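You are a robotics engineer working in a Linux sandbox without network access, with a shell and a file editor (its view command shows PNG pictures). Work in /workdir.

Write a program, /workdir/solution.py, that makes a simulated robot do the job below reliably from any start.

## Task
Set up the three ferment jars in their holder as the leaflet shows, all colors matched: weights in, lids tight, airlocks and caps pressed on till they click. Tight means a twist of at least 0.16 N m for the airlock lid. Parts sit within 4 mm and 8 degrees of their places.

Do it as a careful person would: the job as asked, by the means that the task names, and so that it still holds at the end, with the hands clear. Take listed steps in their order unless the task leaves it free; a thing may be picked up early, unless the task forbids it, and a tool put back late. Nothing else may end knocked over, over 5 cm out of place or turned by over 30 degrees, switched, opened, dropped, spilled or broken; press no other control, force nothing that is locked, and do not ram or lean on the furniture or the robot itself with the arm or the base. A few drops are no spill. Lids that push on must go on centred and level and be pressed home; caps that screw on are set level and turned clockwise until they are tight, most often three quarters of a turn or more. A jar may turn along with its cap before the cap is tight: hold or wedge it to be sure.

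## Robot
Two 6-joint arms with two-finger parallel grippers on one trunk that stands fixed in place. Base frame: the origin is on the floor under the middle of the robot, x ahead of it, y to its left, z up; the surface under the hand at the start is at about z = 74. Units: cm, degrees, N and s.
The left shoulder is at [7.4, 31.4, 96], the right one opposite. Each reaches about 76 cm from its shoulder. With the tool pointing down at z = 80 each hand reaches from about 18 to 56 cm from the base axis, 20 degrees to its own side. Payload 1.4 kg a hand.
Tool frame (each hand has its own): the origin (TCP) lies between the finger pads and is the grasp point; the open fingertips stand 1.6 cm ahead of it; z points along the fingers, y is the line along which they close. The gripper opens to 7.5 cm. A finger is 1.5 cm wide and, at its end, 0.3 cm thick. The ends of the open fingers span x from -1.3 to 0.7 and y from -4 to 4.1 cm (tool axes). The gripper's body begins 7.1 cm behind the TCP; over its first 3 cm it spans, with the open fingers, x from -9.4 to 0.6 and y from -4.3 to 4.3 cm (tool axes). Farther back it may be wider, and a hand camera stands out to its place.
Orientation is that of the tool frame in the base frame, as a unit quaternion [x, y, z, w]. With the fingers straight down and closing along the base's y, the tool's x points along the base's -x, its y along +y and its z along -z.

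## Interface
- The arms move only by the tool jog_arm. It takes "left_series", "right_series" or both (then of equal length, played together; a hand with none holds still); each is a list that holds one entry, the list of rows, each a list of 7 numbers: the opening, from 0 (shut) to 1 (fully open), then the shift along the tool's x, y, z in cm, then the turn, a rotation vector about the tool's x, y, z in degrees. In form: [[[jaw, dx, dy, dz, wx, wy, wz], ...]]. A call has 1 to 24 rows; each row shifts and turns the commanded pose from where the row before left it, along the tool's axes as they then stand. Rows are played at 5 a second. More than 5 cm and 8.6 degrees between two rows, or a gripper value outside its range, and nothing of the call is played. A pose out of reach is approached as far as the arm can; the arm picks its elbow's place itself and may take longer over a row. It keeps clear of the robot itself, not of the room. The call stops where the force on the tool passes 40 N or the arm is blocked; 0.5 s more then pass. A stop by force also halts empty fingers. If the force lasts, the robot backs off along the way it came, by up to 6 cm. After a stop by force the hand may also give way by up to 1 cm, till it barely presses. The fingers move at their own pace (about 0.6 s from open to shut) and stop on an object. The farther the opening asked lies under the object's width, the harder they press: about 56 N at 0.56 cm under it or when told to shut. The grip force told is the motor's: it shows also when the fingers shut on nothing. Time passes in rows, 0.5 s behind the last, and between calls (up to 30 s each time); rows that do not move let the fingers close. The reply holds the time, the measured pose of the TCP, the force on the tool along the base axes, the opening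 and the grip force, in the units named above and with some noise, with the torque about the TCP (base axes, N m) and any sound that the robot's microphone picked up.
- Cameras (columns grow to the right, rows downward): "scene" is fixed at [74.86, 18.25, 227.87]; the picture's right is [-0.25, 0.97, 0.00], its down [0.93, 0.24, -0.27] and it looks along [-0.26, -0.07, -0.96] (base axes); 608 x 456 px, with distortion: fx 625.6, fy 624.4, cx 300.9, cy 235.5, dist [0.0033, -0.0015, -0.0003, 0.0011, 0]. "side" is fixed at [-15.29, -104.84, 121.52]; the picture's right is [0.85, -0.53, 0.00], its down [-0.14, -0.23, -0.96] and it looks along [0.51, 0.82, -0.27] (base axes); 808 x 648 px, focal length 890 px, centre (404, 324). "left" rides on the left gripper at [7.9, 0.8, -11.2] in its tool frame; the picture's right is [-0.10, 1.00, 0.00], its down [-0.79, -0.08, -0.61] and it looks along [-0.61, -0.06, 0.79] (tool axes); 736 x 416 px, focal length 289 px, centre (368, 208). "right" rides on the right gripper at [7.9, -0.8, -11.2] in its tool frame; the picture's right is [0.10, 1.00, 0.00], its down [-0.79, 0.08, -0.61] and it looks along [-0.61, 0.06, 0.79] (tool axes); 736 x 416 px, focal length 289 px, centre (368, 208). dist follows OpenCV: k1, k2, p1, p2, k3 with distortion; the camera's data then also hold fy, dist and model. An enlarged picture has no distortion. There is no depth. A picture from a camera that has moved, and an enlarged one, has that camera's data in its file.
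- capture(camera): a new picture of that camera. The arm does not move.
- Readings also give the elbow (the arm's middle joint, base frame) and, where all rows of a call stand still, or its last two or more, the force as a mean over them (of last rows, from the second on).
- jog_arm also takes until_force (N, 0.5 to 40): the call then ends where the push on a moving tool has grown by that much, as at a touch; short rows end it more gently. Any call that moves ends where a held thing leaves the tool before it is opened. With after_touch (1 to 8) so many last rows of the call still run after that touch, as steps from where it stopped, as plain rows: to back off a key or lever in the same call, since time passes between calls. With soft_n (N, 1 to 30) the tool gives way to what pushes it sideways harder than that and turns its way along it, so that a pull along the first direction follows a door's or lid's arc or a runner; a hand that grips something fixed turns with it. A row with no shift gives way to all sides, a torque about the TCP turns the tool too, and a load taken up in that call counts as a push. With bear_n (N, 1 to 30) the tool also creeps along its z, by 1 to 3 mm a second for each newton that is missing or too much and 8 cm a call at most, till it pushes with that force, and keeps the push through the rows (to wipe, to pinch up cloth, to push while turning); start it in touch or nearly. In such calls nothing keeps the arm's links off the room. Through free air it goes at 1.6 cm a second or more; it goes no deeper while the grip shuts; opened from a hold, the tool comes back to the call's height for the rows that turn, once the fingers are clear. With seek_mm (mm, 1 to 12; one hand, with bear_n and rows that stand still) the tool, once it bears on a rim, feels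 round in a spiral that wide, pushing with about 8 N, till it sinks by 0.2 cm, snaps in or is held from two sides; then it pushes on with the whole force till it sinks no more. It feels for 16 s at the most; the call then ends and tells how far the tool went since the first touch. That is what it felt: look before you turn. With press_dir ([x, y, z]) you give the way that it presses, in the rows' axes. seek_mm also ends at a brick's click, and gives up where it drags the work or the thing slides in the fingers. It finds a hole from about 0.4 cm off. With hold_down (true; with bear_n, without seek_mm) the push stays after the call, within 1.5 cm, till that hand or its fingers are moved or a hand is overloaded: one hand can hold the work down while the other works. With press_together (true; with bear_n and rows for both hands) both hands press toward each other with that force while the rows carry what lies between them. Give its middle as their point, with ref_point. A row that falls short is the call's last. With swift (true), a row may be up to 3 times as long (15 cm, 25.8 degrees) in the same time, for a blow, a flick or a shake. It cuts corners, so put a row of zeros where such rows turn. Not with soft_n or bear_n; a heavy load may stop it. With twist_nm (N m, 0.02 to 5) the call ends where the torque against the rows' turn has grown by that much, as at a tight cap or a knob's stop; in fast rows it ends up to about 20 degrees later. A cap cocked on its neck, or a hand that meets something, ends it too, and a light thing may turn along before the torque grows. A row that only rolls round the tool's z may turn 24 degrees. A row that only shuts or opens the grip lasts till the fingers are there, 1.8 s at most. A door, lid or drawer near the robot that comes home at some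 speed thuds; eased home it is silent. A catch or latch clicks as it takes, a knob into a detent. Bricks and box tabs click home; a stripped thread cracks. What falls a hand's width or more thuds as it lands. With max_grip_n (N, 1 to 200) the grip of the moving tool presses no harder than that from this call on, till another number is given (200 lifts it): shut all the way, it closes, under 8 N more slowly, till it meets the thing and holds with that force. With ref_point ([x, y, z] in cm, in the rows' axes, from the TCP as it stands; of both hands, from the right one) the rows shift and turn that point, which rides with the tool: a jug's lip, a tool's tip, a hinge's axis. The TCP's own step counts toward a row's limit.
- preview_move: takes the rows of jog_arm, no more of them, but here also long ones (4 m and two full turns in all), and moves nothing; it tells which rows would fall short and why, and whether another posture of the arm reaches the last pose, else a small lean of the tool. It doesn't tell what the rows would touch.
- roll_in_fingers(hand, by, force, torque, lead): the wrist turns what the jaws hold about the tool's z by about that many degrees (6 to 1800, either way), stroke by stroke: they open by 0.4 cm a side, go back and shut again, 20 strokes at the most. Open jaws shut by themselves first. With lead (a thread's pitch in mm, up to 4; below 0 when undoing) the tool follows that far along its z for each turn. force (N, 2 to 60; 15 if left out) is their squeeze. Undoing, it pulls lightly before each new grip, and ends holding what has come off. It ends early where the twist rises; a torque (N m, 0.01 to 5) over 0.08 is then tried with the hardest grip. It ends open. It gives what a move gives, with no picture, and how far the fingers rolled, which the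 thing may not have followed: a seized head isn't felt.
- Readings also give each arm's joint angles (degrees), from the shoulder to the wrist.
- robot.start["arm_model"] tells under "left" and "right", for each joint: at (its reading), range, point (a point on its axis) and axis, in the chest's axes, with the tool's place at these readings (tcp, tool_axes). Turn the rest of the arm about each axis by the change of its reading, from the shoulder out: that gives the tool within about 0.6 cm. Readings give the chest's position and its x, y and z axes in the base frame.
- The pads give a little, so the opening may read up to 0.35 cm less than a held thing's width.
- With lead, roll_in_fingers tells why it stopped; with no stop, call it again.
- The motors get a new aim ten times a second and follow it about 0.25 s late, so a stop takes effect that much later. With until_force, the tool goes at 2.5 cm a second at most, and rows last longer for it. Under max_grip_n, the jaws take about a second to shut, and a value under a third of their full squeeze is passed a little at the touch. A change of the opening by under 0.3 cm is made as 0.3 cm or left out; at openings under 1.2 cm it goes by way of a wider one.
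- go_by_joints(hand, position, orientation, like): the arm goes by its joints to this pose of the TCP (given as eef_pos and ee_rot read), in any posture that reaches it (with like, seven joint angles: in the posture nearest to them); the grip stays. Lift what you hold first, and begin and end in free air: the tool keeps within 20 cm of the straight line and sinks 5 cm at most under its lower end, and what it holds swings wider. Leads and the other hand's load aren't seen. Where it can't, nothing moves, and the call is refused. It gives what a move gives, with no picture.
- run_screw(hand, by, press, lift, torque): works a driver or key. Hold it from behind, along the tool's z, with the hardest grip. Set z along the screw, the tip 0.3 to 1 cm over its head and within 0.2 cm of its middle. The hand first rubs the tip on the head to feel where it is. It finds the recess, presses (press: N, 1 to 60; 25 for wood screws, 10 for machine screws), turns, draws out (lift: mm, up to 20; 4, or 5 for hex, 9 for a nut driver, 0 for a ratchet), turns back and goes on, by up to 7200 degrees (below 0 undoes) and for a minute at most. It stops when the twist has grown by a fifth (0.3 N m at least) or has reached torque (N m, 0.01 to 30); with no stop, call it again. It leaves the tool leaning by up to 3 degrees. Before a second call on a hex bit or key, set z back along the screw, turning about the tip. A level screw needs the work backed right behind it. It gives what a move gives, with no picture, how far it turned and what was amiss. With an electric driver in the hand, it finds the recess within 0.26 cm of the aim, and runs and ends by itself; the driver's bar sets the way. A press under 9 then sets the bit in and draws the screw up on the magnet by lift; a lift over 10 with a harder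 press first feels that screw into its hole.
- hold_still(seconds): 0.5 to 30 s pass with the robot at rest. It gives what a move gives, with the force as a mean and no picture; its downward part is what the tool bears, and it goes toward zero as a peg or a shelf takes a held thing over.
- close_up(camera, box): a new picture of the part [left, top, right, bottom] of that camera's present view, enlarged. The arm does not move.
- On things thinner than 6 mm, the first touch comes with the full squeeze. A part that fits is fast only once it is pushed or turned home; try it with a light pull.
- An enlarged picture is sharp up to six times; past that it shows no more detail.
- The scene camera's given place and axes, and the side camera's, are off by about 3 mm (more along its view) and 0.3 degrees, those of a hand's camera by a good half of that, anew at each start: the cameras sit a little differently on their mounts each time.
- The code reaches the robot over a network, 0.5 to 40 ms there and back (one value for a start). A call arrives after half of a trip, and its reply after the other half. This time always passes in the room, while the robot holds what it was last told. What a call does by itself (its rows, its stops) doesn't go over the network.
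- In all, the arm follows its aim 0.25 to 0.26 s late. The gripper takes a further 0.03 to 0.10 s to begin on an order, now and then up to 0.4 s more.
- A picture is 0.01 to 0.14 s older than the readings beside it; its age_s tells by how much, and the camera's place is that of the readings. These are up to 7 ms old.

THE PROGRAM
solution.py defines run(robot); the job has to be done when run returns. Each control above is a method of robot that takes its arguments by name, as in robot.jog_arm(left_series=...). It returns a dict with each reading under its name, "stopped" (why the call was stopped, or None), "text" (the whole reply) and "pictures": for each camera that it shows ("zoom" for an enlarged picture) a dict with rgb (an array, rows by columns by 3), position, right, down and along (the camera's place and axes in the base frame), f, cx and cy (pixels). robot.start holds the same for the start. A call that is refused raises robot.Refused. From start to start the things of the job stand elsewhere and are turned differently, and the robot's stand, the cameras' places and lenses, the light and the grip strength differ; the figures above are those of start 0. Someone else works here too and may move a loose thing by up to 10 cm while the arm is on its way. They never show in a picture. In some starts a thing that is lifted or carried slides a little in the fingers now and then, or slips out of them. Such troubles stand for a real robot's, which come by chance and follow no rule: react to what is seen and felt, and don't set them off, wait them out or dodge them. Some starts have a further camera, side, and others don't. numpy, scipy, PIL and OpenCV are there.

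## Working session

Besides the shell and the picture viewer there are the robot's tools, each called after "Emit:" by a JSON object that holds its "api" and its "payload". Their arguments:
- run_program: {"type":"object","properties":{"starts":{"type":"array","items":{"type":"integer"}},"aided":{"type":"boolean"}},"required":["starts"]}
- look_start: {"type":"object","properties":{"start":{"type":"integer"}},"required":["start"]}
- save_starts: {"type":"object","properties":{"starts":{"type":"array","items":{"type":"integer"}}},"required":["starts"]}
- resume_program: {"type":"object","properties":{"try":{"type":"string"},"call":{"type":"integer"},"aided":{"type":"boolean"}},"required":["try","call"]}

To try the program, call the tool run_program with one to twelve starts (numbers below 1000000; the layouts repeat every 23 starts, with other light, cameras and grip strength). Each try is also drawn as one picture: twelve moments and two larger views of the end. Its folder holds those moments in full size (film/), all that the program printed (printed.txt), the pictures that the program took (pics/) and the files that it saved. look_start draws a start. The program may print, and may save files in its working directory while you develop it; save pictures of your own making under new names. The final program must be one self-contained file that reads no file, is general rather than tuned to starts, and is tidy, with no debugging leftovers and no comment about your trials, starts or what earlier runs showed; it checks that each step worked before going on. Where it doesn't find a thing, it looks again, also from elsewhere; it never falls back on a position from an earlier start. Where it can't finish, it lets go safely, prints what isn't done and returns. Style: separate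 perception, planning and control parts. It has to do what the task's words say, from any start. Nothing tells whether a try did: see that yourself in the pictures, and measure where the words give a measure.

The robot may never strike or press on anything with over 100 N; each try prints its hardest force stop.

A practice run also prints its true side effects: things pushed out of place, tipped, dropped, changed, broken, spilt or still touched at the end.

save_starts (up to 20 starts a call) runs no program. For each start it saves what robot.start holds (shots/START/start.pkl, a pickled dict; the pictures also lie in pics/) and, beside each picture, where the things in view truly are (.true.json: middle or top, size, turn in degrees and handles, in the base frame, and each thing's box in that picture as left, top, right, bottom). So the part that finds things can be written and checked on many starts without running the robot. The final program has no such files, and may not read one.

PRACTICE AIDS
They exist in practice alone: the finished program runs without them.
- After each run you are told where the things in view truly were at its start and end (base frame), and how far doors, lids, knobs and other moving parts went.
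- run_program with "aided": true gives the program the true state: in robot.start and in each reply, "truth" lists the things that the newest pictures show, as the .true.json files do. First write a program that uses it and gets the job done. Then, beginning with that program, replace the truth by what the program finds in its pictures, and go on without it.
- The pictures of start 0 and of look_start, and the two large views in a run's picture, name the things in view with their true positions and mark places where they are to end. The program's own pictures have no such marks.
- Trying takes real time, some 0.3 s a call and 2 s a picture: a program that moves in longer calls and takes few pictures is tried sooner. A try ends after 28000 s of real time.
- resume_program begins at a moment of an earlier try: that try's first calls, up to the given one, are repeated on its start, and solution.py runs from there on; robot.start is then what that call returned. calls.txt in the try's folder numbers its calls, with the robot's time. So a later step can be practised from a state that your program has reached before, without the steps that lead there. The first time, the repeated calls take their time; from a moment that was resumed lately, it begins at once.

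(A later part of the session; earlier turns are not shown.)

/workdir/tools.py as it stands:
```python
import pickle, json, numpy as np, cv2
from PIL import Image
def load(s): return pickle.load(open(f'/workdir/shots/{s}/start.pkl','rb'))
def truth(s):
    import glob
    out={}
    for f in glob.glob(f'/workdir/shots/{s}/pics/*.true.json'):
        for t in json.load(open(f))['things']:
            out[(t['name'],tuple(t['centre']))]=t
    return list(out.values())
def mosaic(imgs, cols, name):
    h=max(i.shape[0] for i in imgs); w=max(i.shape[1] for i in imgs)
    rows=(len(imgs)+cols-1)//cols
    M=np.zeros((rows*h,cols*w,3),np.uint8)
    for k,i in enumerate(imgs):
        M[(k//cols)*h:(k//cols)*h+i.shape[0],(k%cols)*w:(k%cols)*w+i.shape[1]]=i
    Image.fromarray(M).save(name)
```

View /workdir/runs/003_start9/pics/000_side.png

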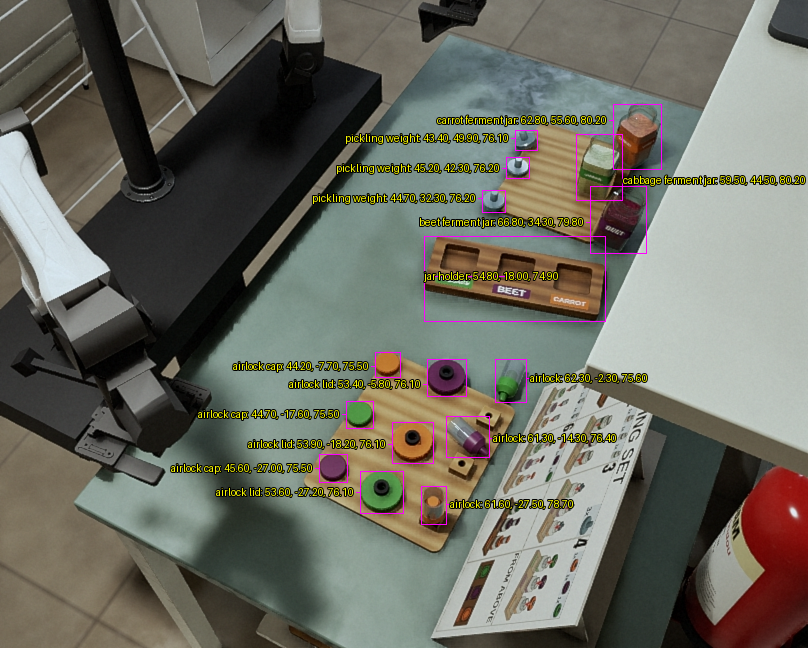

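```bash
cd /workdir; cat > solution.py <<'EOF'
import numpy as np
from PIL import Image
def run(robot):
    def z(cam, box, name):
        r = robot.close_up(camera=cam, box=box)
        p = r['pictures']['zoom']
        print(name, {k:(v if k!='rgb' else v.shape) for k,v in p.items()})
        Image.fromarray(p['rgb']).save(name+'.png')
        return r
    r=z('scene',[355,80,555,215],'leaf')
    print(r['text']); print([k for k in r])
    z('scene',[365,110,455,195],'leafA')
    z('scene',[440,110,540,205],'leafB')
    z('side',[290,340,560,560],'tray')
    z('side',[420,100,690,320],'jars')
    z('side',[430,350,565,460],'air')
    z('side',[470,110,605,220],'w')
EOF
```

```text
(no output)
```

Emit:
{"api": "run_program", "payload": {"starts": [9]}}

```text
start 9: the program ran to its end; ended at 3 s after 7 calls; force stops 0; side effects: none; picture: runs/004_start9/film.png
truly, at the start (base frame, cm): jar holder middle [54.8, 18.0, 74.9], turned 14.0 degrees; cabbage ferment jar middle [59.5, 44.5, 80.2], turned -90.0 degrees; pickling weight middle [43.4, 49.9, 76.1], turned -14.0 degrees; beet ferment jar middle [66.8, 34.3, 79.8], turned 5.0 degrees; pickling weight middle [45.2, 42.3, 76.2], turned -6.0 degrees; carrot ferment jar middle [62.8, 55.6, 80.2], turned -27.0 degrees; pickling weight middle [44.7, 32.3, 76.2], turned -103.0 degrees; airlock lid middle [53.6, -27.2, 76.1], turned 88.0 degrees; airlock middle [62.3, -2.3, 75.6], turned -176.0 degrees; airlock cap middle [44.7, -17.6, 75.5], turned 145.0 degrees; airlock lid middle [53.4, -5.8, 76.1], turned 91.0 degrees; airlock middle [61.3, -14.3, 76.4], turned 70.0 degrees; airlock cap middle [45.6, -27.0, 75.5], turned 88.0 degrees; airlock lid middle [53.9, -18.2, 76.1],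 turned 88.0 degrees; airlock middle [61.6, -27.5, 78.7], turned 88.0 degrees; airlock cap middle [44.2, -7.7, 75.5], turned -54.0 degrees
truly, at the end (base frame, cm): jar holder middle [54.8, 18.0, 74.9], turned 14.0 degrees; cabbage ferment jar middle [59.5, 44.5, 80.2], turned -90.0 degrees; pickling weight middle [43.4, 49.9, 76.1], turned -14.0 degrees; beet ferment jar middle [66.8, 34.3, 79.8], turned 5.0 degrees; pickling weight middle [45.2, 42.3, 76.2], turned -6.0 degrees; carrot ferment jar middle [62.8, 55.6, 80.2], turned -27.0 degrees; pickling weight middle [44.7, 32.3, 76.2], turned -103.0 degrees; airlock lid middle [53.6, -27.2, 76.1], turned 88.0 degrees; airlock middle [62.3, -2.3, 75.6], turned -176.0 degrees; airlock cap middle [44.7, -17.6, 75.5], turned 145.0 degrees; airlock lid middle [53.4, -5.8, 76.1], turned 91.0 degrees; airlock middle [61.3, -14.3, 76.4], turned 70.0 degrees; airlock cap middle [45.6, -27.0, 75.5], turned 88.0 degrees; airlock lid middle [53.9, -18.2, 76.1], turned 88.0 degrees; airlock middle [61.6, -27.5, 78.7], turned 88.0 degrees; airlock cap middle [44.2, -7.7, 75.5], turned -54.0 degrees
leaf {'position': array([  2.19,   2.18, 149.46]), 'right': array([ 0.3064, -0.9519,  0.    ]), 'down': array([-0.7871, -0.2534, -0.5624]), 'along': array([ 0.5354,  0.1723, -0.8268]), 'f': 841.1, 'cx': -164.7, 'cy': 495.8, 'age_s': 0.039, 'rgb': (454, 608, 3)}
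3.06 times; it has an f, cx and cy of its own
['stopped', 'text', '3.06 times; it has an f, cx and cy of its own', 'pictures']
leafA {'position': array([  2.19,   2.18, 149.46]), 'right': array([ 0.3064, -0.9519,  0.    ]), 'down': array([-0.7871, -0.2534, -0.5624]), 'along': array([ 0.5354,  0.1723, -0.8268]), 'f': 1471.0, 'cx': -277.5, 'cy': 670.4, 'age_s': 0.024, 'rgb': (454, 608, 3)}
leafB {'position': array([  2.19,   2.18, 149.46]), 'right': array([ 0.3064, -0.9519,  0.    ]), 'down': array([-0.7871, -0.2534, -0.5624]), 'along': array([ 0.5354,  0.1723, -0.8268]), 'f': 1316.2, 'cx': -596.3, 'cy': 599.4, 'age_s': 0.019, 'rgb': (454, 608, 3)}
tray {'position': array([ 80.99, -73.58, 186.85]), 'right': array([0.8889, 0.4582, 0.    ]), 'down': array([ 0.367 , -0.712 , -0.5986]), 'along': array([-0.2743,  0.5321, -0.801 ]), 'f': 2542.3, 'cx': 342.1, 'cy': -47.1, 'age_s': 0.08, 'rgb': (648, 808, 3)}
jars {'position': array([ 80.99, -73.58, 186.85]), 'right': array([0.8889, 0.4582, 0.    ]), 'down': array([ 0.367 , -0.712 , -0.5986]), 'along': array([-0.2743,  0.5321, -0.801 ]), 'f': 2542.3, 'cx': -40.8, 'cy': 659.8, 'age_s': 0.064, 'rgb': (648, 808, 3)}
air {'position': array([ 80.99, -73.58, 186.85]), 'right': array([0.8889, 0.4582, 0.    ]), 'down': array([ 0.367 , -0.712 , -0.5986]), 'along': array([-0.2743,  0.5321, -0.801 ]), 'f': 5084.6, 'cx': -146.8, 'cy': -153.2, 'age_s': 0.099, 'rgb': (648, 808, 3)}
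w {'position': array([ 80.99, -73.58, 186.85]), 'right': array([0.8889, 0.4582, 0.    ]), 'down': array([ 0.367 , -0.712 , -0.5986]), 'along': array([-0.2743,  0.5321, -0.801 ]), 'f': 5084.6, 'cx': -382.4, 'cy': 1260.7, 'age_s': 0.072, 'rgb': (648, 808, 3)}
```

```bash
cd /workdir; ls -R runs/004_start9 | head -40; cat runs/004_start9/calls.txt; python3 -c "
from tools import *
R='runs/004_start9/'
import glob
f=lambda n: np.array(Image.open(glob.glob(R+'**/'+n+'.png',recursive=True)[0]).convert('RGB'))
mosaic([f('leafA'),f('leafB')],2,'tmp/a.png')
mosaic([f('tray'),f('jars'),f('air'),f('w')],2,'tmp/b.png')
"
```

```text
runs/004_start9:
air.png
calls.txt
film
film.png
jars.png
leaf.png
leafA.png
leafB.png
pics
printed.txt
solution.py
tray.png
w.png

runs/004_start9/film:
00_0s.png
01_0s.png
02_0s.png
03_0s.png
04_0s.png
05_0s.png
06_3s.png
07_3s.png
08_3s.png
09_3s.png
10_3s.png
11_3s.png

runs/004_start9/pics:
000_left.json
000_left.png
000_right.json
000_right.png
000_scene.json
000_scene.png
000_side.json
000_side.png
001_zoom.json
001_zoom.png
1 0.1 s close_up
2 0.3 s close_up
3 0.7 s close_up
4 1.0 s close_up
5 1.5 s close_up
6 2.1 s close_up
7 2.8 s close_up
```

View /workdir/tmp/a.png

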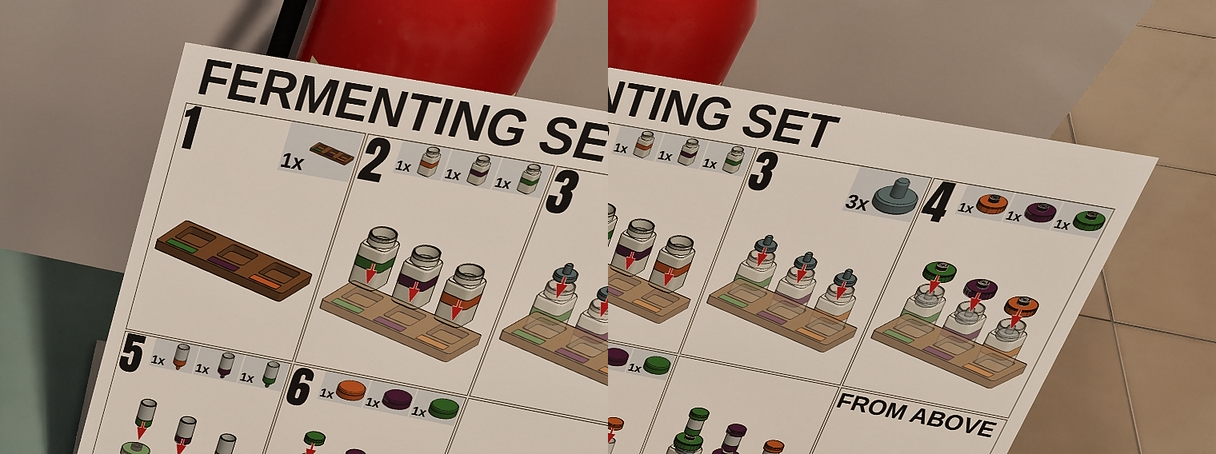

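View /workdir/tmp/b.png

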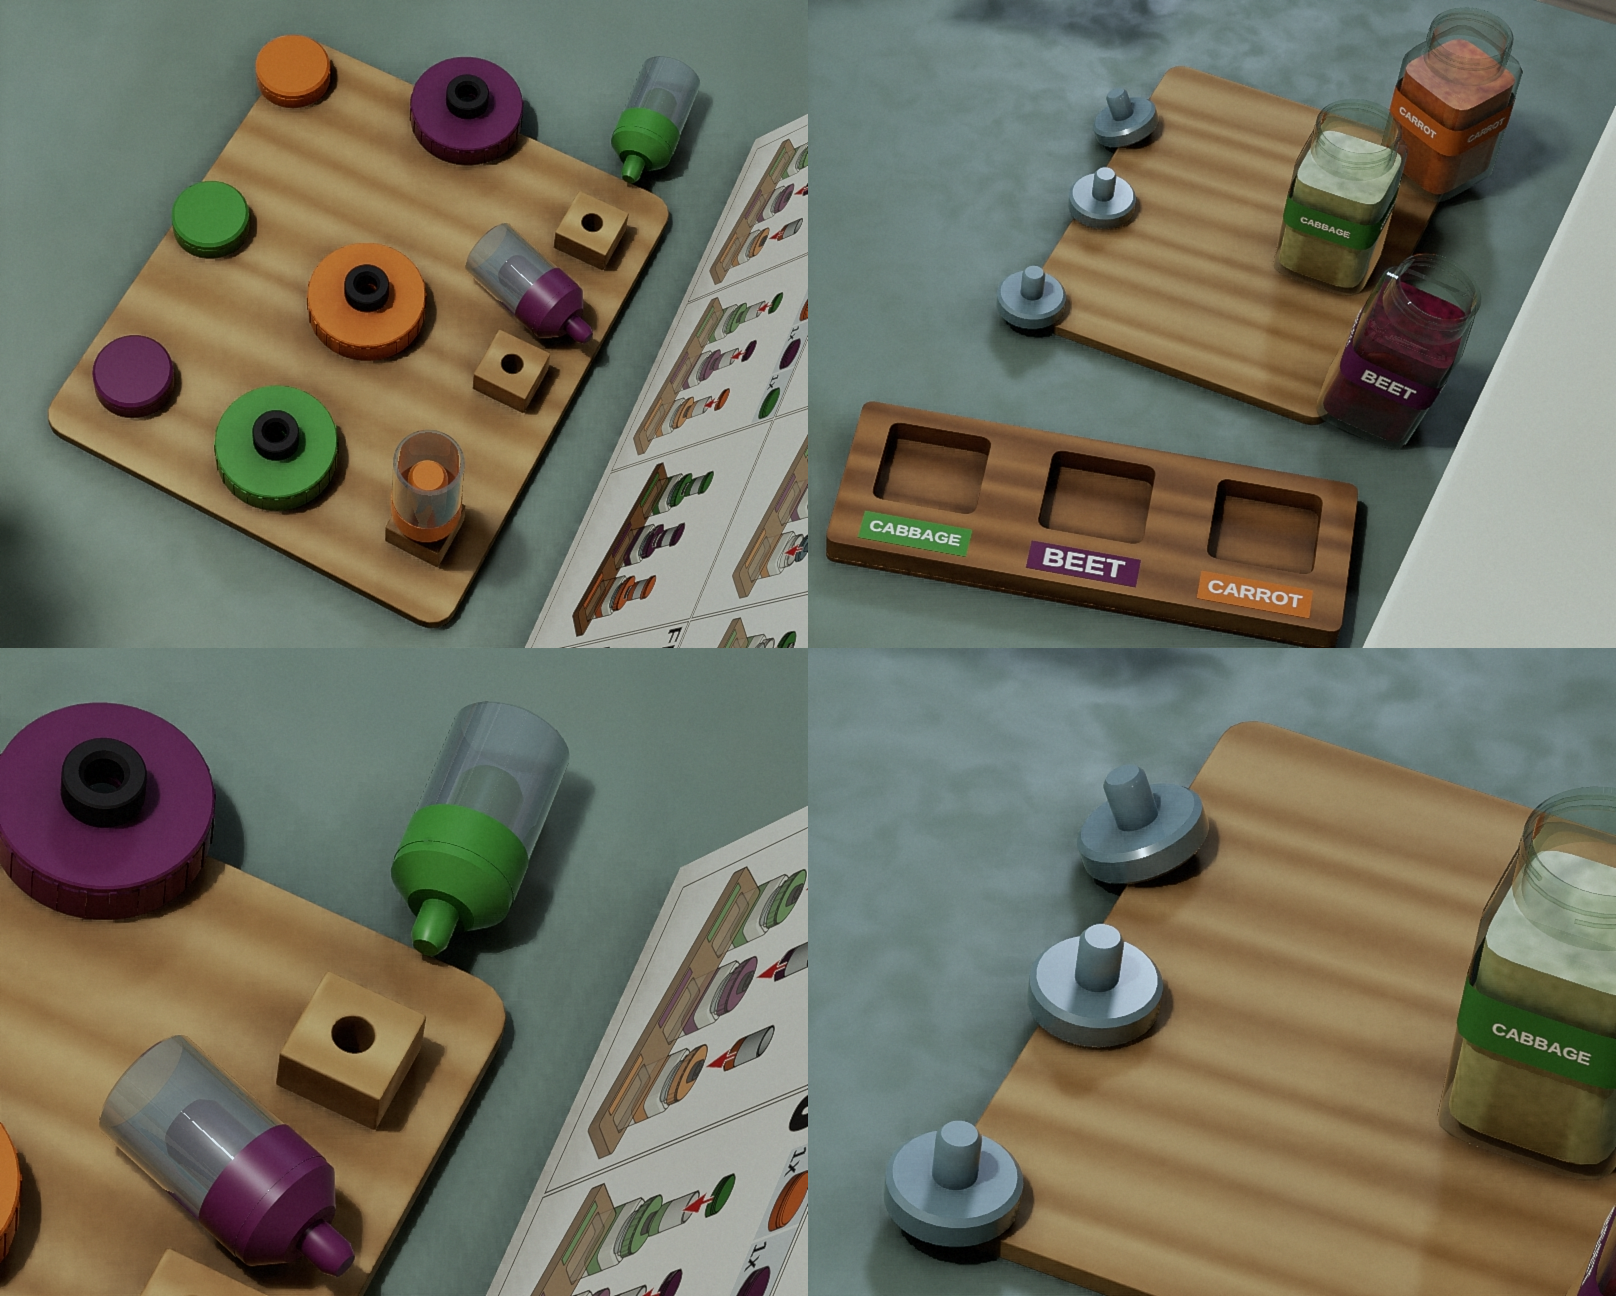

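```bash
cd /workdir; cat > kin.py <<'EOF'
import numpy as np
from scipy.spatial.transform import Rotation as Rot
class Chain:
    def __init__(s, m, chest=(0,0,96.)):
        idx=[0,1,3,4,5,6]
        s.at=np.radians(np.array(m['at'])[idx]); s.rng=np.radians(np.array(m['range'])[idx])
        s.pt=np.array(m['point'])[idx]+chest; ax=np.array(m['axis'])[idx]; s.ax=ax/np.linalg.norm(ax,axis=1)[:,None]
        s.tcp=np.array(m['tcp'])+chest
        U,_,V=np.linalg.svd(np.array(m['tool_axes']).T); s.R0=U@V
    def fk(s,q,jac=False):
        R=np.eye(3); t=np.zeros(3); P=[];A=[]
        for i in range(6):
            P.append(R@s.pt[i]+t); A.append(R@s.ax[i])
            Ri=Rot.from_rotvec(s.ax[i]*(q[i]-s.at[i])).as_matrix()
            t=t+R@(s.pt[i]-Ri@s.pt[i]); R=R@Ri
        p=R@s.tcp+t; Rt=R@s.R0
        if jac:
            J=np.array([np.r_[np.cross(A[i],p-P[i]),A[i]] for i in range(6)]).T
            return p,Rt,J,np.array(P)
        return p,Rt
    def ik(s,p,R,q0=None,it=60):
        q=(s.at if q0 is None else q0).copy()
        for k in range(it):
            pp,RR,J,_=s.fk(q,True)
            e=np.r_[p-pp,20*Rot.from_matrix(R@RR.T).as_rotvec()]
            if np.linalg.norm(e)<1e-2: break
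            J=J*np.r_[1,1,1,20,20,20][:,None]
            dq=np.linalg.solve(J.T@J+1.0*np.eye(6),J.T@e)
            dq*=min(1,0.4/np.abs(dq).max())
            q=np.clip(q+dq,s.rng[:,0],s.rng[:,1])
        return q,np.linalg.norm(e)
def toolR(yaw,tilt):
    return (Rot.from_euler('z',yaw,degrees=True)*Rot.from_euler('y',-tilt,degrees=True)).as_matrix()@np.diag([-1.,1,-1])
EOF
python3 -c "
from tools import *
from kin import *
np.set_printoptions(precision=2,suppress=True,linewidth=150)
d=load(0); C=Chain(d['arm_model']['right']); L=Chain(d['arm_model']['left'])
p,R,J,P=C.fk(np.zeros(6),True); print(P-[0,0,96],p-[0,0,96]); print(R); print(J[3:].T)
p,R,J,P=L.fk(np.zeros(6),True); print(P-[0,0,96],p-[0,0,96]); print(J[3:].T)
for s in (3,16,22):
    e=load(s); q=np.radians(np.array(e['right_joint angles'])[[0,1,3,4,5,6]]); p,R=C.fk(q); print(p,e['right_eef_pos'],e['right_ee_rot'],Rot.from_matrix(R).as_quat(), e['arm_model']['right']['range'])
print('reach (min,max radial) by tilt & z')
for z in (75.5,83,86,90,94,98):
    row=[]
    for tilt in (-45,-30,-15,0,15,25,35,45,60,75,90):
        ok=[r for r in np.arange(10,80,1.) if C.ik(np.array([6+r,-30,z]),toolR(0,tilt),it=40)[1]<0.1]
        row.append('%d:%s'%(tilt,('%d-%d'%(min(ok),max(ok))) if ok else '-'))
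    print(z,' '.join(row))
"
```

```text
[[  6.   -30.    -4.09]
 [  8.   -30.     0.  ]
 [  8.01 -30.    26.4 ]
 [  2.01 -30.    50.89]
 [ -1.95 -30.    58.29]
 [  2.01 -26.47  58.29]] [  6.41 -13.37  58.29]
[[ 1. -0. -0.]
 [ 0. -0.  1.]
 [-0. -1. -0.]]
[[ 0.  0.  1.]
 [-0.  1.  0.]
 [-0.  1. -0.]
 [-0.  1.  0.]
 [ 1.  0. -0.]
 [-0.  1. -0.]]
[[ 6.   30.   -4.09]
 [ 8.   30.    0.  ]
 [ 8.   30.   26.4 ]
 [ 2.   30.   50.9 ]
 [-1.96 29.99 58.31]
 [ 1.99 26.47 58.31]] [ 6.39 13.36 58.31]
[[ 0.  0. -1.]
 [-0.  1.  0.]
 [-0.  1. -0.]
 [-0.  1. -0.]
 [-1. -0.  0.]
 [-0.  1.  0.]]
[ 26.18 -45.98  98.73] [26.22, -45.95, 98.73] [0.0, 1.0, -0.006, -0.001] [ 0.    1.   -0.01 -0.  ] [[-148.0, 173.0], [-88.0, 118.0], [0.0, 0.0], [2.0, 175.0], [-88.0, 88.0], [2.0, 178.0], [-118.0, 118.0]]
[ 28.81 -42.59  99.45] [28.77, -42.56, 99.43] [0.003, 1.0, -0.005, 0.0] [ 0.  1. -0.  0.] [[-148.0, 173.0], [-88.0, 118.0], [0.0, 0.0], [2.0, 175.0], [-88.0, 88.0], [2.0, 178.0], [-118.0, 118.0]]
[ 26.97 -45.08 101.29] [27.0, -45.07, 101.26] [0.002, 1.0, -0.006, -0.002] [ 0.    1.   -0.01 -0.  ] [[-148.0, 173.0], [-88.0, 118.0], [0.0, 0.0], [2.0, 175.0], [-88.0, 88.0], [2.0, 178.0], [-118.0, 118.0]]
reach (min,max radial) by tilt & z
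75.5 -45:10-28 -30:10-35 -15:10-42 0:10-49 15:12-55 25:17-59 35:21-63 45:25-67 60:32-72 75:46-74 90:58-75
83 -45:10-25 -30:10-32 -15:10-40 0:10-48 15:10-54 25:10-58 35:10-63 45:21-67 60:29-72 75:38-75 90:55-77
86 -45:10-22 -30:10-30 -15:10-39 0:10-47 15:10-53 25:10-58 35:10-62 45:13-66 60:27-72 75:33-75 90:52-77
90 -45:10-18 -30:10-26 -15:10-36 0:10-45 15:10-52 25:10-56 35:10-61 45:11-65 60:18-71 75:32-75 90:47-77
94 -45:- -30:10-20 -15:10-32 0:10-42 15:10-50 25:10-55 35:10-59 45:10-64 60:16-70 75:22-75 90:35-77
98 -45:- -30:- -15:10-23 0:10-38 15:10-48 25:10-53 35:10-57 45:10-62 60:13-69 75:21-74 90:32-77
```

```bash
cd /workdir; cat > solution.py <<'EOF'
import numpy as np, os, sys, time, pickle
from scipy.spatial.transform import Rotation as Rot
def run(robot):
    print(os.getcwd(), sys.argv, [a for a in dir(robot) if not a.startswith('_')], os.path.exists('/workdir/kin.py'))
    t=time.time()
    def j(rows,**k):
        t=time.time()
        r=robot.jog_arm(right_series=[rows],**k)
        print(r['clock'],r['right_eef_pos'],r['right_ee_rot'],r['right_ft_force'],r['right_joint angles'],r['stopped'],list(r['pictures']),'%.2f'%(time.time()-t))
        return r
    r=j([[1,0,0,0,0,0,0]])
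    print(r['text']); print(list(r))
    j([[1,-2,2,1,0,0,0]]*5)
    j([[1,0,0,0,0,0,0]]*3)
    j([[1,0,0,0,0,0,0]]*3)
    for i in range(6): j([[1,-0.1,0,0,0,0,0]])
    for i in range(6): j([[1,0.1,0,0,0,0,0]])
    for i in range(4): j([[1,0,0.1,0,0,0,0]])
    for i in range(4): j([[1,0,0,-0.1,0,0,0]])
    r=robot.preview_move(right_series=[[[1,-30,0,0,0,0,0]]]); print(r['text'])
    t=time.time(); r=robot.capture(camera='right'); print(r['text'],list(r),time.time()-t)
    t=time.time(); r=robot.close_up(camera='right',box=[300,150,420,220]); print(r['text'],list(r),time.time()-t, r['pictures']['zoom']['rgb'].shape)
    print(r.get('truth'))
EOF
```

```text
(no output)
```

Emit:
{"api": "run_program", "payload": {"starts": [3], "aided": true}}

```text
start 3: the program ran to its end; ended at 19 s after 27 calls; force stops 0; side effects: none; picture: runs/005_start3/film.png
truly, at the start (base frame, cm): jar holder middle [41.0, 5.4, 74.9], turned 21.0 degrees; cabbage ferment jar middle [52.0, 33.1, 80.2], turned 154.0 degrees; pickling weight middle [43.2, 46.3, 76.2], turned -150.0 degrees; beet ferment jar middle [61.2, 29.1, 79.8], turned -5.0 degrees; pickling weight middle [61.2, 21.5, 75.4], turned -14.0 degrees; carrot ferment jar middle [51.7, 45.6, 80.2], turned -69.0 degrees; pickling weight middle [44.4, 36.9, 76.2], turned 92.0 degrees; airlock lid middle [49.0, -35.5, 76.1], turned 90.0 degrees; airlock middle [57.0, -17.5, 78.7], turned 90.0 degrees; airlock cap middle [40.1, -25.8, 75.5], turned 28.0 degrees; airlock lid middle [49.0, -17.5, 76.1], turned 90.0 degrees; airlock middle [57.0, -26.5, 78.7], turned 90.0 degrees; airlock cap middle [41.0, -35.5, 75.5], turned 90.0 degrees; airlock lid middle [49.0, -26.5, 76.1], turned 90.0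 degrees; airlock middle [57.0, -35.5, 78.7], turned 90.0 degrees; airlock cap middle [42.0, -12.6, 75.2], turned 103.0 degrees
truly, at the end (base frame, cm): jar holder middle [41.0, 5.4, 74.9], turned 21.0 degrees; cabbage ferment jar middle [52.0, 33.1, 80.2], turned 154.0 degrees; pickling weight middle [43.2, 46.3, 76.2], turned -150.0 degrees; beet ferment jar middle [61.2, 29.1, 79.8], turned -5.0 degrees; pickling weight middle [61.2, 21.5, 75.4], turned -14.0 degrees; carrot ferment jar middle [51.7, 45.6, 80.2], turned -69.0 degrees; pickling weight middle [44.4, 36.9, 76.2], turned 92.0 degrees; airlock lid middle [49.0, -35.5, 76.1], turned 90.0 degrees; airlock middle [57.0, -17.5, 78.7], turned 90.0 degrees; airlock cap middle [40.1, -25.8, 75.5], turned 28.0 degrees; airlock lid middle [49.0, -17.5, 76.1], turned 90.0 degrees; airlock middle [57.0, -26.5, 78.7], turned 90.0 degrees; airlock cap middle [41.0, -35.5, 75.5], turned 90.0 degrees; airlock lid middle [49.0, -26.5, 76.1], turned 90.0 degrees; airlock middle [57.0, -35.5, 78.7], turned 90.0 degrees; airlock cap middle [42.0, -12.6, 75.2], turned 103.0 degrees
 at the shoulder); short by 17.8 cm and 0.0 degrees; no clear posture reaches the last pose from here)
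taken ['stopped', 'text', 'taken', 'truth', 'pictures'] 1.7655134201049805
5.94 times; it has an f, cx and cy of its own ['stopped', 'text', '5.94 times; it has an f, cx and cy of its own', 'truth', 'pictures'] 1.1310601234436035 (416, 736, 3)
[{'name': 'jar holder', 'centre': [41.0, 5.4, 74.9], 'size': [29.0, 11.0, 1.8], 'yaw': 21.0, 'tilt': 0, 'foot_top_z': [74.0, 75.8]}, {'name': 'cabbage ferment jar', 'centre': [52.0, 33.1, 80.2], 'size': [5.9, 5.9, 10.8], 'yaw': 154.0, 'tilt': 0, 'foot_top_z': [74.8, 85.6]}, {'name': 'pickling weight', 'centre': [43.2, 46.3, 76.2], 'size': [4.2, 4.2, 2.9], 'yaw': -150.0, 'tilt': 0, 'foot_top_z': [74.8, 77.7]}, {'name': 'beet ferment jar', 'centre': [61.2, 29.1, 79.8], 'size': [5.9, 5.9, 10.8], 'yaw': -5.0, 'tilt': 11, 'foot_top_z': [73.9, 85.7]}, {'name': 'pickling weight', 'centre': [61.2, 21.5, 75.4], 'size': [4.2, 4.2, 2.9], 'yaw': -14.0, 'tilt': 0, 'foot_top_z': [74.0, 76.9]}, {'name': 'carrot ferment jar', 'centre': [51.7, 45.6, 80.2], 'size': [5.9, 5.9, 10.8], 'yaw': -69.0, 'tilt': 0, 'foot_top_z': [74.8, 85.6]}, {'name': 'pickling weight', 'centre': [44.4, 36.9, 76.2], 'size': [4.2, 4.2, 2.9], 'yaw': 92.0, 'tilt': 0, 'foot_top_z': [74.8, 77.7]}, {'name': 'airlock lid', 'centre': [49.0, -35.5, 76.1], 'size': [5.8, 5.8, 2.6], 'yaw': 90.0, 'tilt': 0, 'foot_top_z': [74.8, 77.4]}, {'name': 'airlock', 'centre': [57.0, -17.5, 78.7], 'size': [3.2, 3.2, 7.0], 'yaw': 90.0, 'tilt': 0, 'foot_top_z': [75.2, 82.2]}, {'name': 'airlock cap', 'centre': [40.1, -25.8, 75.5], 'size': [3.9, 3.9, 1.4], 'yaw': 28.0, 'tilt': 0, 'foot_top_z': [74.8, 76.1]}, {'name': 'airlock lid', 'centre': [49.0, -17.5, 76.1], 'size': [5.8, 5.8, 2.6], 'yaw': 90.0, 'tilt': 0, 'foot_top_z': [74.8, 77.4]}, {'name': 'airlock', 'centre': [57.0, -26.5, 78.7], 'size': [3.2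, 3.2, 7.0], 'yaw': 90.0, 'tilt': 0, 'foot_top_z': [75.2, 82.2]}, {'name': 'airlock cap', 'centre': [41.0, -35.5, 75.5], 'size': [3.9, 3.9, 1.4], 'yaw': 90.0, 'tilt': 0, 'foot_top_z': [74.8, 76.1]}, {'name': 'airlock lid', 'centre': [49.0, -26.5, 76.1], 'size': [5.8, 5.8, 2.6], 'yaw': 90.0, 'tilt': 0, 'foot_top_z': [74.8, 77.4]}, {'name': 'airlock', 'centre': [57.0, -35.5, 78.7], 'size': [3.2, 3.2, 7.0], 'yaw': 90.0, 'tilt': 0, 'foot_top_z': [75.2, 82.2]}, {'name': 'airlock cap', 'centre': [42.0, -12.6, 75.2], 'size': [3.9, 3.9, 1.4], 'yaw': 103.0, 'tilt': 18, 'foot_top_z': [73.9, 76.6]}]
```

```bash
cd /workdir; cut -c1-330 runs/005_start3/printed.txt | head -56; ls runs/005_start3/pics
```

```text
0.8 [26.21, -45.96, 98.73] [0.0, 1.0, -0.006, -0.001] [0.4, -0.3, -0.5] [-32.6, 4.3, 0.0, 98.5, 76.9, 90.6, -32.6] None [] 1.02
clock: 0.8
left_eef_pos: [26.05, 46.26, 100.26]
left_ee_rot: [-0.003, 1.0, 0.006, -0.001]
left_ft_force: [0.5, 0.1, 0.8]
left_mean force: [-0.02, 0.07, -0.16]
left_ft_torque: [0.05, 0.01, -0.04]
left_width: 7.49
left_grip_force: 0.0
left_joint angles: [-33.3, 4.5, 0.0, 94.7, 80.4, 90.6, -33.0]
left_elbow: [9.4, 32.18, 122.31]
right_eef_pos: [26.21, -45.96, 98.73]
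right_ee_rot: [0.0, 1.0, -0.006, -0.001]
right_ft_force: [0.4, -0.3, -0.5]
right_mean force: [0.01, 0.26, -0.22]
right_ft_torque: [-0.01, -0.02, 0.0]
right_width: 7.49
right_grip_force: 0.0
right_joint angles: [-32.6, 4.3, 0.0, 98.5, 76.9, 90.6, -32.6]
right_elbow: [9.39, -32.11, 122.3]
right joints allow a turn about the tool's z of: [160.0, -80.0]
chest position: [-0.01, 0.01, 95.99]
chest axes: [[1.0, 0.0, 0.0], [0.0, 1.0, 0.0], [0.0, 0.0, 1.0]]
['stopped', 'text', 'clock', 'left_eef_pos', 'left_ee_rot', 'left_ft_force', 'left_mean force', 'left_ft_torque', 'left_width', 'left_grip_force', 'left_joint angles', 'left_elbow', 'right_eef_pos', 'right_ee_rot', 'right_ft_force', 'right_mean force', 'right_ft_torque', 'right_width', 'right_grip_force', 'right_joint angles', '
2.4 [35.92, -35.89, 93.71] [0.0, 1.0, -0.003, -0.001] [-2.8, 0.2, -0.2] [-9.6, 17.3, 0.0, 94.4, 68.3, 90.3, -9.6] None [] 2.01
3.5 [35.93, -35.89, 93.72] [0.0, 1.0, -0.002, 0.0] [-2.4, -0.7, -0.2] [-9.6, 17.3, 0.0, 94.4, 68.3, 90.3, -9.6] None [] 1.27
4.6 [35.93, -35.88, 93.72] [0.0, 1.0, -0.003, 0.0] [-2.9, 1.0, -1.8] [-9.6, 17.3, 0.0, 94.4, 68.3, 90.3, -9.6] None [] 1.46
5.3 [35.98, -35.88, 93.67] [0.0, 1.0, -0.002, -0.001] [-1.4, 0.4, -1.2] [-9.6, 17.4, 0.0, 94.3, 68.3, 90.3, -9.6] None [] 0.85
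6.0 [36.22, -35.95, 93.7] [0.0, 1.0, -0.003, 0.001] [-2.3, -0.1, 0.6] [-9.6, 17.7, 0.0, 93.7, 68.4, 90.3, -9.6] None [] 1.63
6.8 [36.33, -35.93, 93.71] [0.0, 1.0, -0.003, 0.001] [-1.8, 0.0, -0.2] [-9.6, 18.1, 0.0, 93.4, 68.4, 90.3, -9.6] None [] 0.86
7.5 [36.47, -35.99, 93.65] [0.0, 1.0, -0.003, 0.001] [-3.0, 2.1, -1.5] [-9.6, 18.3, 0.0, 93.1, 68.4, 90.3, -9.6] None [] 0.90
8.2 [36.55, -35.95, 93.69] [-0.001, 1.0, -0.003, 0.002] [-1.8, -0.1, 1.3] [-9.6, 18.4, 0.0, 92.9, 68.4, 90.3, -9.6] None [] 0.86
9.0 [36.62, -36.01, 93.62] [-0.001, 1.0, -0.003, 0.001] [-3.6, 0.5, -1.6] [-9.6, 18.7, 0.0, 92.7, 68.4, 90.3, -9.6] None [] 0.95
9.7 [36.59, -36.0, 93.64] [-0.001, 1.0, -0.003, 0.001] [-1.8, -0.9, -0.8] [-9.6, 18.7, 0.0, 92.7, 68.5, 90.3, -9.6] None [] 0.91
10.4 [36.59, -36.03, 93.65] [0.0, 1.0, -0.003, 0.001] [1.3, 0.3, -0.3] [-9.6, 18.7, 0.0, 92.7, 68.5, 90.3, -9.6] None [] 0.92
11.1 [36.6, -36.04, 93.66] [0.0, 1.0, -0.003, 0.001] [0.0, -0.8, -0.1] [-9.6, 18.7, 0.0, 92.6, 68.5, 90.3, -9.6] None [] 1.47
11.9 [36.57, -36.01, 93.65] [0.0, 1.0, -0.003, 0.001] [1.5, -0.4, 0.2] [-9.6, 18.6, 0.0, 92.7, 68.5, 90.3, -9.6] None [] 0.90
12.6 [36.47, -36.0, 93.57] [0.0, 1.0, -0.002, -0.001] [2.5, 0.0, 0.5] [-9.6, 18.6, 0.0, 93.0, 68.5, 90.3, -9.6] None [] 0.90
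13.3 [36.35, -36.0, 93.45] [0.0, 1.0, -0.002, -0.004] [3.9, -0.5, 1.1] [-9.7, 18.6, 0.0, 93.3, 68.4, 90.3, -9.7] None [] 0.95
14.0 [36.34, -35.95, 93.46] [0.0, 1.0, -0.002, -0.004] [1.7, -0.8, 0.8] [-9.6, 18.6, 0.0, 93.3, 68.5, 90.3, -9.6] None [] 0.97
14.8 [36.34, -35.92, 93.46] [0.0, 1.0, -0.002, -0.004] [2.5, -1.5, -0.4] [-9.5, 18.6, 0.0, 93.3, 68.5, 90.3, -9.6] None [] 0.92
15.5 [36.21, -35.79, 93.44] [0.0, 1.0, -0.002, -0.004] [2.3, -0.1, 0.6] [-9.4, 18.4, 0.0, 93.6, 68.5, 90.3, -9.4] None [] 1.03
16.2 [36.21, -35.67, 93.42] [0.0, 1.0, -0.002, -0.005] [0.4, -1.0, -0.8] [-9.2, 18.4, 0.0, 93.6, 68.5, 90.3, -9.2] None [] 1.76
16.9 [36.2, -35.68, 93.43] [-0.001, 1.0, -0.002, -0.005] [1.3, -1.0, 0.4] [-9.2, 18.4, 0.0, 93.6, 68.5, 90.3, -9.2] None [] 0.73
17.7 [36.17, -35.67, 93.45] [-0.001, 1.0, -0.002, -0.005] [1.3, 0.2, -1.2] [-9.2, 18.4, 0.0, 93.6, 68.6, 90.3, -9.2] None [] 0.85
18.4 [36.13, -35.65, 93.52] [-0.001, 1.0, -0.002, -0.006] [2.1, -0.7, -0.1] [-9.2, 18.3, 0.0, 93.6, 68.8, 90.3, -9.2] None [] 0.92
19.1 [36.09, -35.65, 93.53] [-0.001, 1.0, -0.001, -0.007] [-0.1, -0.7, -1.0] [-9.2, 18.3, 0.0, 93.6, 68.9, 90.3, -9.2] None [] 0.89
right hand would fall short: row 1 (row 1: joint 4 at its end (1 is at the shoulder); short by 17.8 cm and 0.0 degrees; no clear posture reaches the last pose from here)
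taken ['stopped', 'text', 'taken', 'truth', 'pictures'] 1.7655134201049805
5.94 times; it has an f, cx and cy of its own ['stopped', 'text', '5.94 times; it has an f, cx and cy of its own', 'truth', 'pictures'] 1.1310601234436035 (416, 736, 3)
[{'name': 'jar holder', 'centre': [41.0, 5.4, 74.9], 'size': [29.0, 11.0, 1.8], 'yaw': 21.0, 'tilt': 0, 'foot_top_z': [74.0, 75.8]}, {'name': 'cabbage ferment jar', 'centre': [52.0, 33.1, 80.2], 'size': [5.9, 5.9, 10.8], 'yaw': 154.0, 'tilt': 0, 'foot_top_z': [74.8, 85.6]}, {'name': 'pickling weight', 'centre': [43.2, 46.3, 76.2
000_left.json
000_left.png
000_right.json
000_right.png
000_scene.json
000_scene.png
000_side.json
000_side.png
029_right.json
029_right.png
030_zoom.json
030_zoom.png
```

```bash
cd /workdir; cat > dev.py <<'EOF'
import numpy as np, pickle, time
from scipy.spatial.transform import Rotation as Rot
from kin import *
np.set_printoptions(precision=2,suppress=True,linewidth=170)
class Arm:
    def __init__(s,robot,side):
        s.robot=robot; s.side=side; s.read(robot.start); s.cp=s.p.copy(); s.cR=s.R.copy(); s.jaw=min(1,s.w/7.5)
        if 'arm_model' in robot.start: s.chain=Chain(robot.start['arm_model'][side])
    def read(s,r):
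        s.r=r; k=s.side+'_'
        s.p=np.array(r[k+'eef_pos']); s.R=Rot.from_quat(r[k+'ee_rot']).as_matrix(); s.w=r[k+'width']; s.f=np.array(r[k+'ft_force']); s.t=np.array(r[k+'ft_torque'])
        s.q=np.array(r[k+'joint angles'])[[0,1,3,4,5,6]]
    def play(s,poses,jaw=None,**kw):
        if jaw is not None: s.jaw=jaw
        for i in range(0,len(poses),24):
            rows=[]
            for p,R in poses[i:i+24]:
                rows.append([float(s.jaw),*map(float,s.cR.T@(p-s.cp)),*map(float,Rot.from_matrix(s.cR.T@R).as_rotvec(degrees=True))]); s.cp,s.cR=p,R
            r=s.robot.jog_arm(**{s.side+'_series':[rows]},**kw); s.read(r)
            if r['stopped']:
                print('STOP',r['stopped']); s.cp,s.cR=s.p.copy(),s.R.copy(); break
        return r
    def line(s,p,R=None,jaw=None,step=4.,astep=8.,**kw):
        p=np.array(p,float); R=s.cR if R is None else R
        rv=Rot.from_matrix(s.cR.T@R).as_rotvec()
        n=int(max(1,np.ceil(np.linalg.norm(p-s.cp)/step),np.ceil(np.degrees(np.linalg.norm(rv))/astep)))
        return s.play([(s.cp+(p-s.cp)*k/n,s.cR@Rot.from_rotvec(rv*k/n).as_matrix()) for k in range(1,n+1)],jaw,**kw)
    def err(s): return s.p-s.cp, Rot.from_matrix(s.R@s.cR.T).as_rotvec(degrees=True)
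EOF
cat > solution.py <<'EOF'
import sys; sys.path.insert(0,'/workdir')
from dev import *
def run(robot):
    T0=time.time(); print('t0',T0)
    A={k:Arm(robot,k) for k in('left','right')}
    tr={t['name']:t for t in robot.start['truth']}
    H=np.array(tr['jar holder']['centre'])
    lids=np.mean([t['centre'] for t in robot.start['truth'] if t['name']=='airlock lid'],0)
    log=[]
    def shot(a,tag):
        r=robot.capture(camera=a.side)
        log.append(dict(tag=tag,side=a.side,p=a.p,R=a.R,q=a.q,cp=a.cp,cR=a.cR,pic=r['pictures'][a.side],truth=r['truth'],f=a.f,t=a.t))
        print(tag,a.side,a.p,a.q,*a.err(),a.f)
    a=A['right']
    for d,z,yaw,tilt in [((-12,0),92,0,0),((-10,0),86,0,20),((-6,0),86,0,40),((-10,-8),86,40,20),((-10,8),86,-40,20),((-8,4),84,0,0),((-14,0),86,-80,0),((-14,0),86,70,0)]:
        a.line([lids[0]+d[0],lids[1]+d[1],z],toolR(yaw,tilt)); shot(a,'tray')
    for d,z,yaw,tilt in [((-10,-12),90,45,20),((-4,-6),88,45,40)]:
        a.line([H[0]+d[0],H[1]+d[1],z],toolR(yaw,tilt)); shot(a,'holder')
    a.line([30,-35,95],toolR(0,0))
    a=A['left']
    a.line([30,30,95],toolR(0,0))
    for d,z,yaw,tilt in [((-12,4),92,-20,0),((-10,4),88,-20,20),((-6,4),86,-20,40),((-6,10),88,-70,20),((-10,0),88,20,10)]:
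        a.line([H[0]+d[0],H[1]+d[1],z],toolR(yaw,tilt)); shot(a,'holder')
    # drag the holder by its near pocket
    yaw=np.radians(tr['jar holder']['yaw']); u=np.array([np.cos(yaw),np.sin(yaw),0]); u*=np.sign(u[0])
    P=H-9*u
    a.line([P[0],P[1],84],toolR(-30,10),jaw=0)
    a.line([P[0],P[1],76.5],step=2); print(a.p,a.f)
    r=robot.capture(camera='side'); r=robot.capture(camera='left')
    a.line([P[0]-10,P[1]-2,76.5],step=1); print(a.p,a.f)
    a.line(a.cp+[1,0,12])
    pickle.dump(log,open('log.pkl','wb'))
    print('wall',time.time()-T0, a.r['clock'])
EOF
```

```text
(no output)
```

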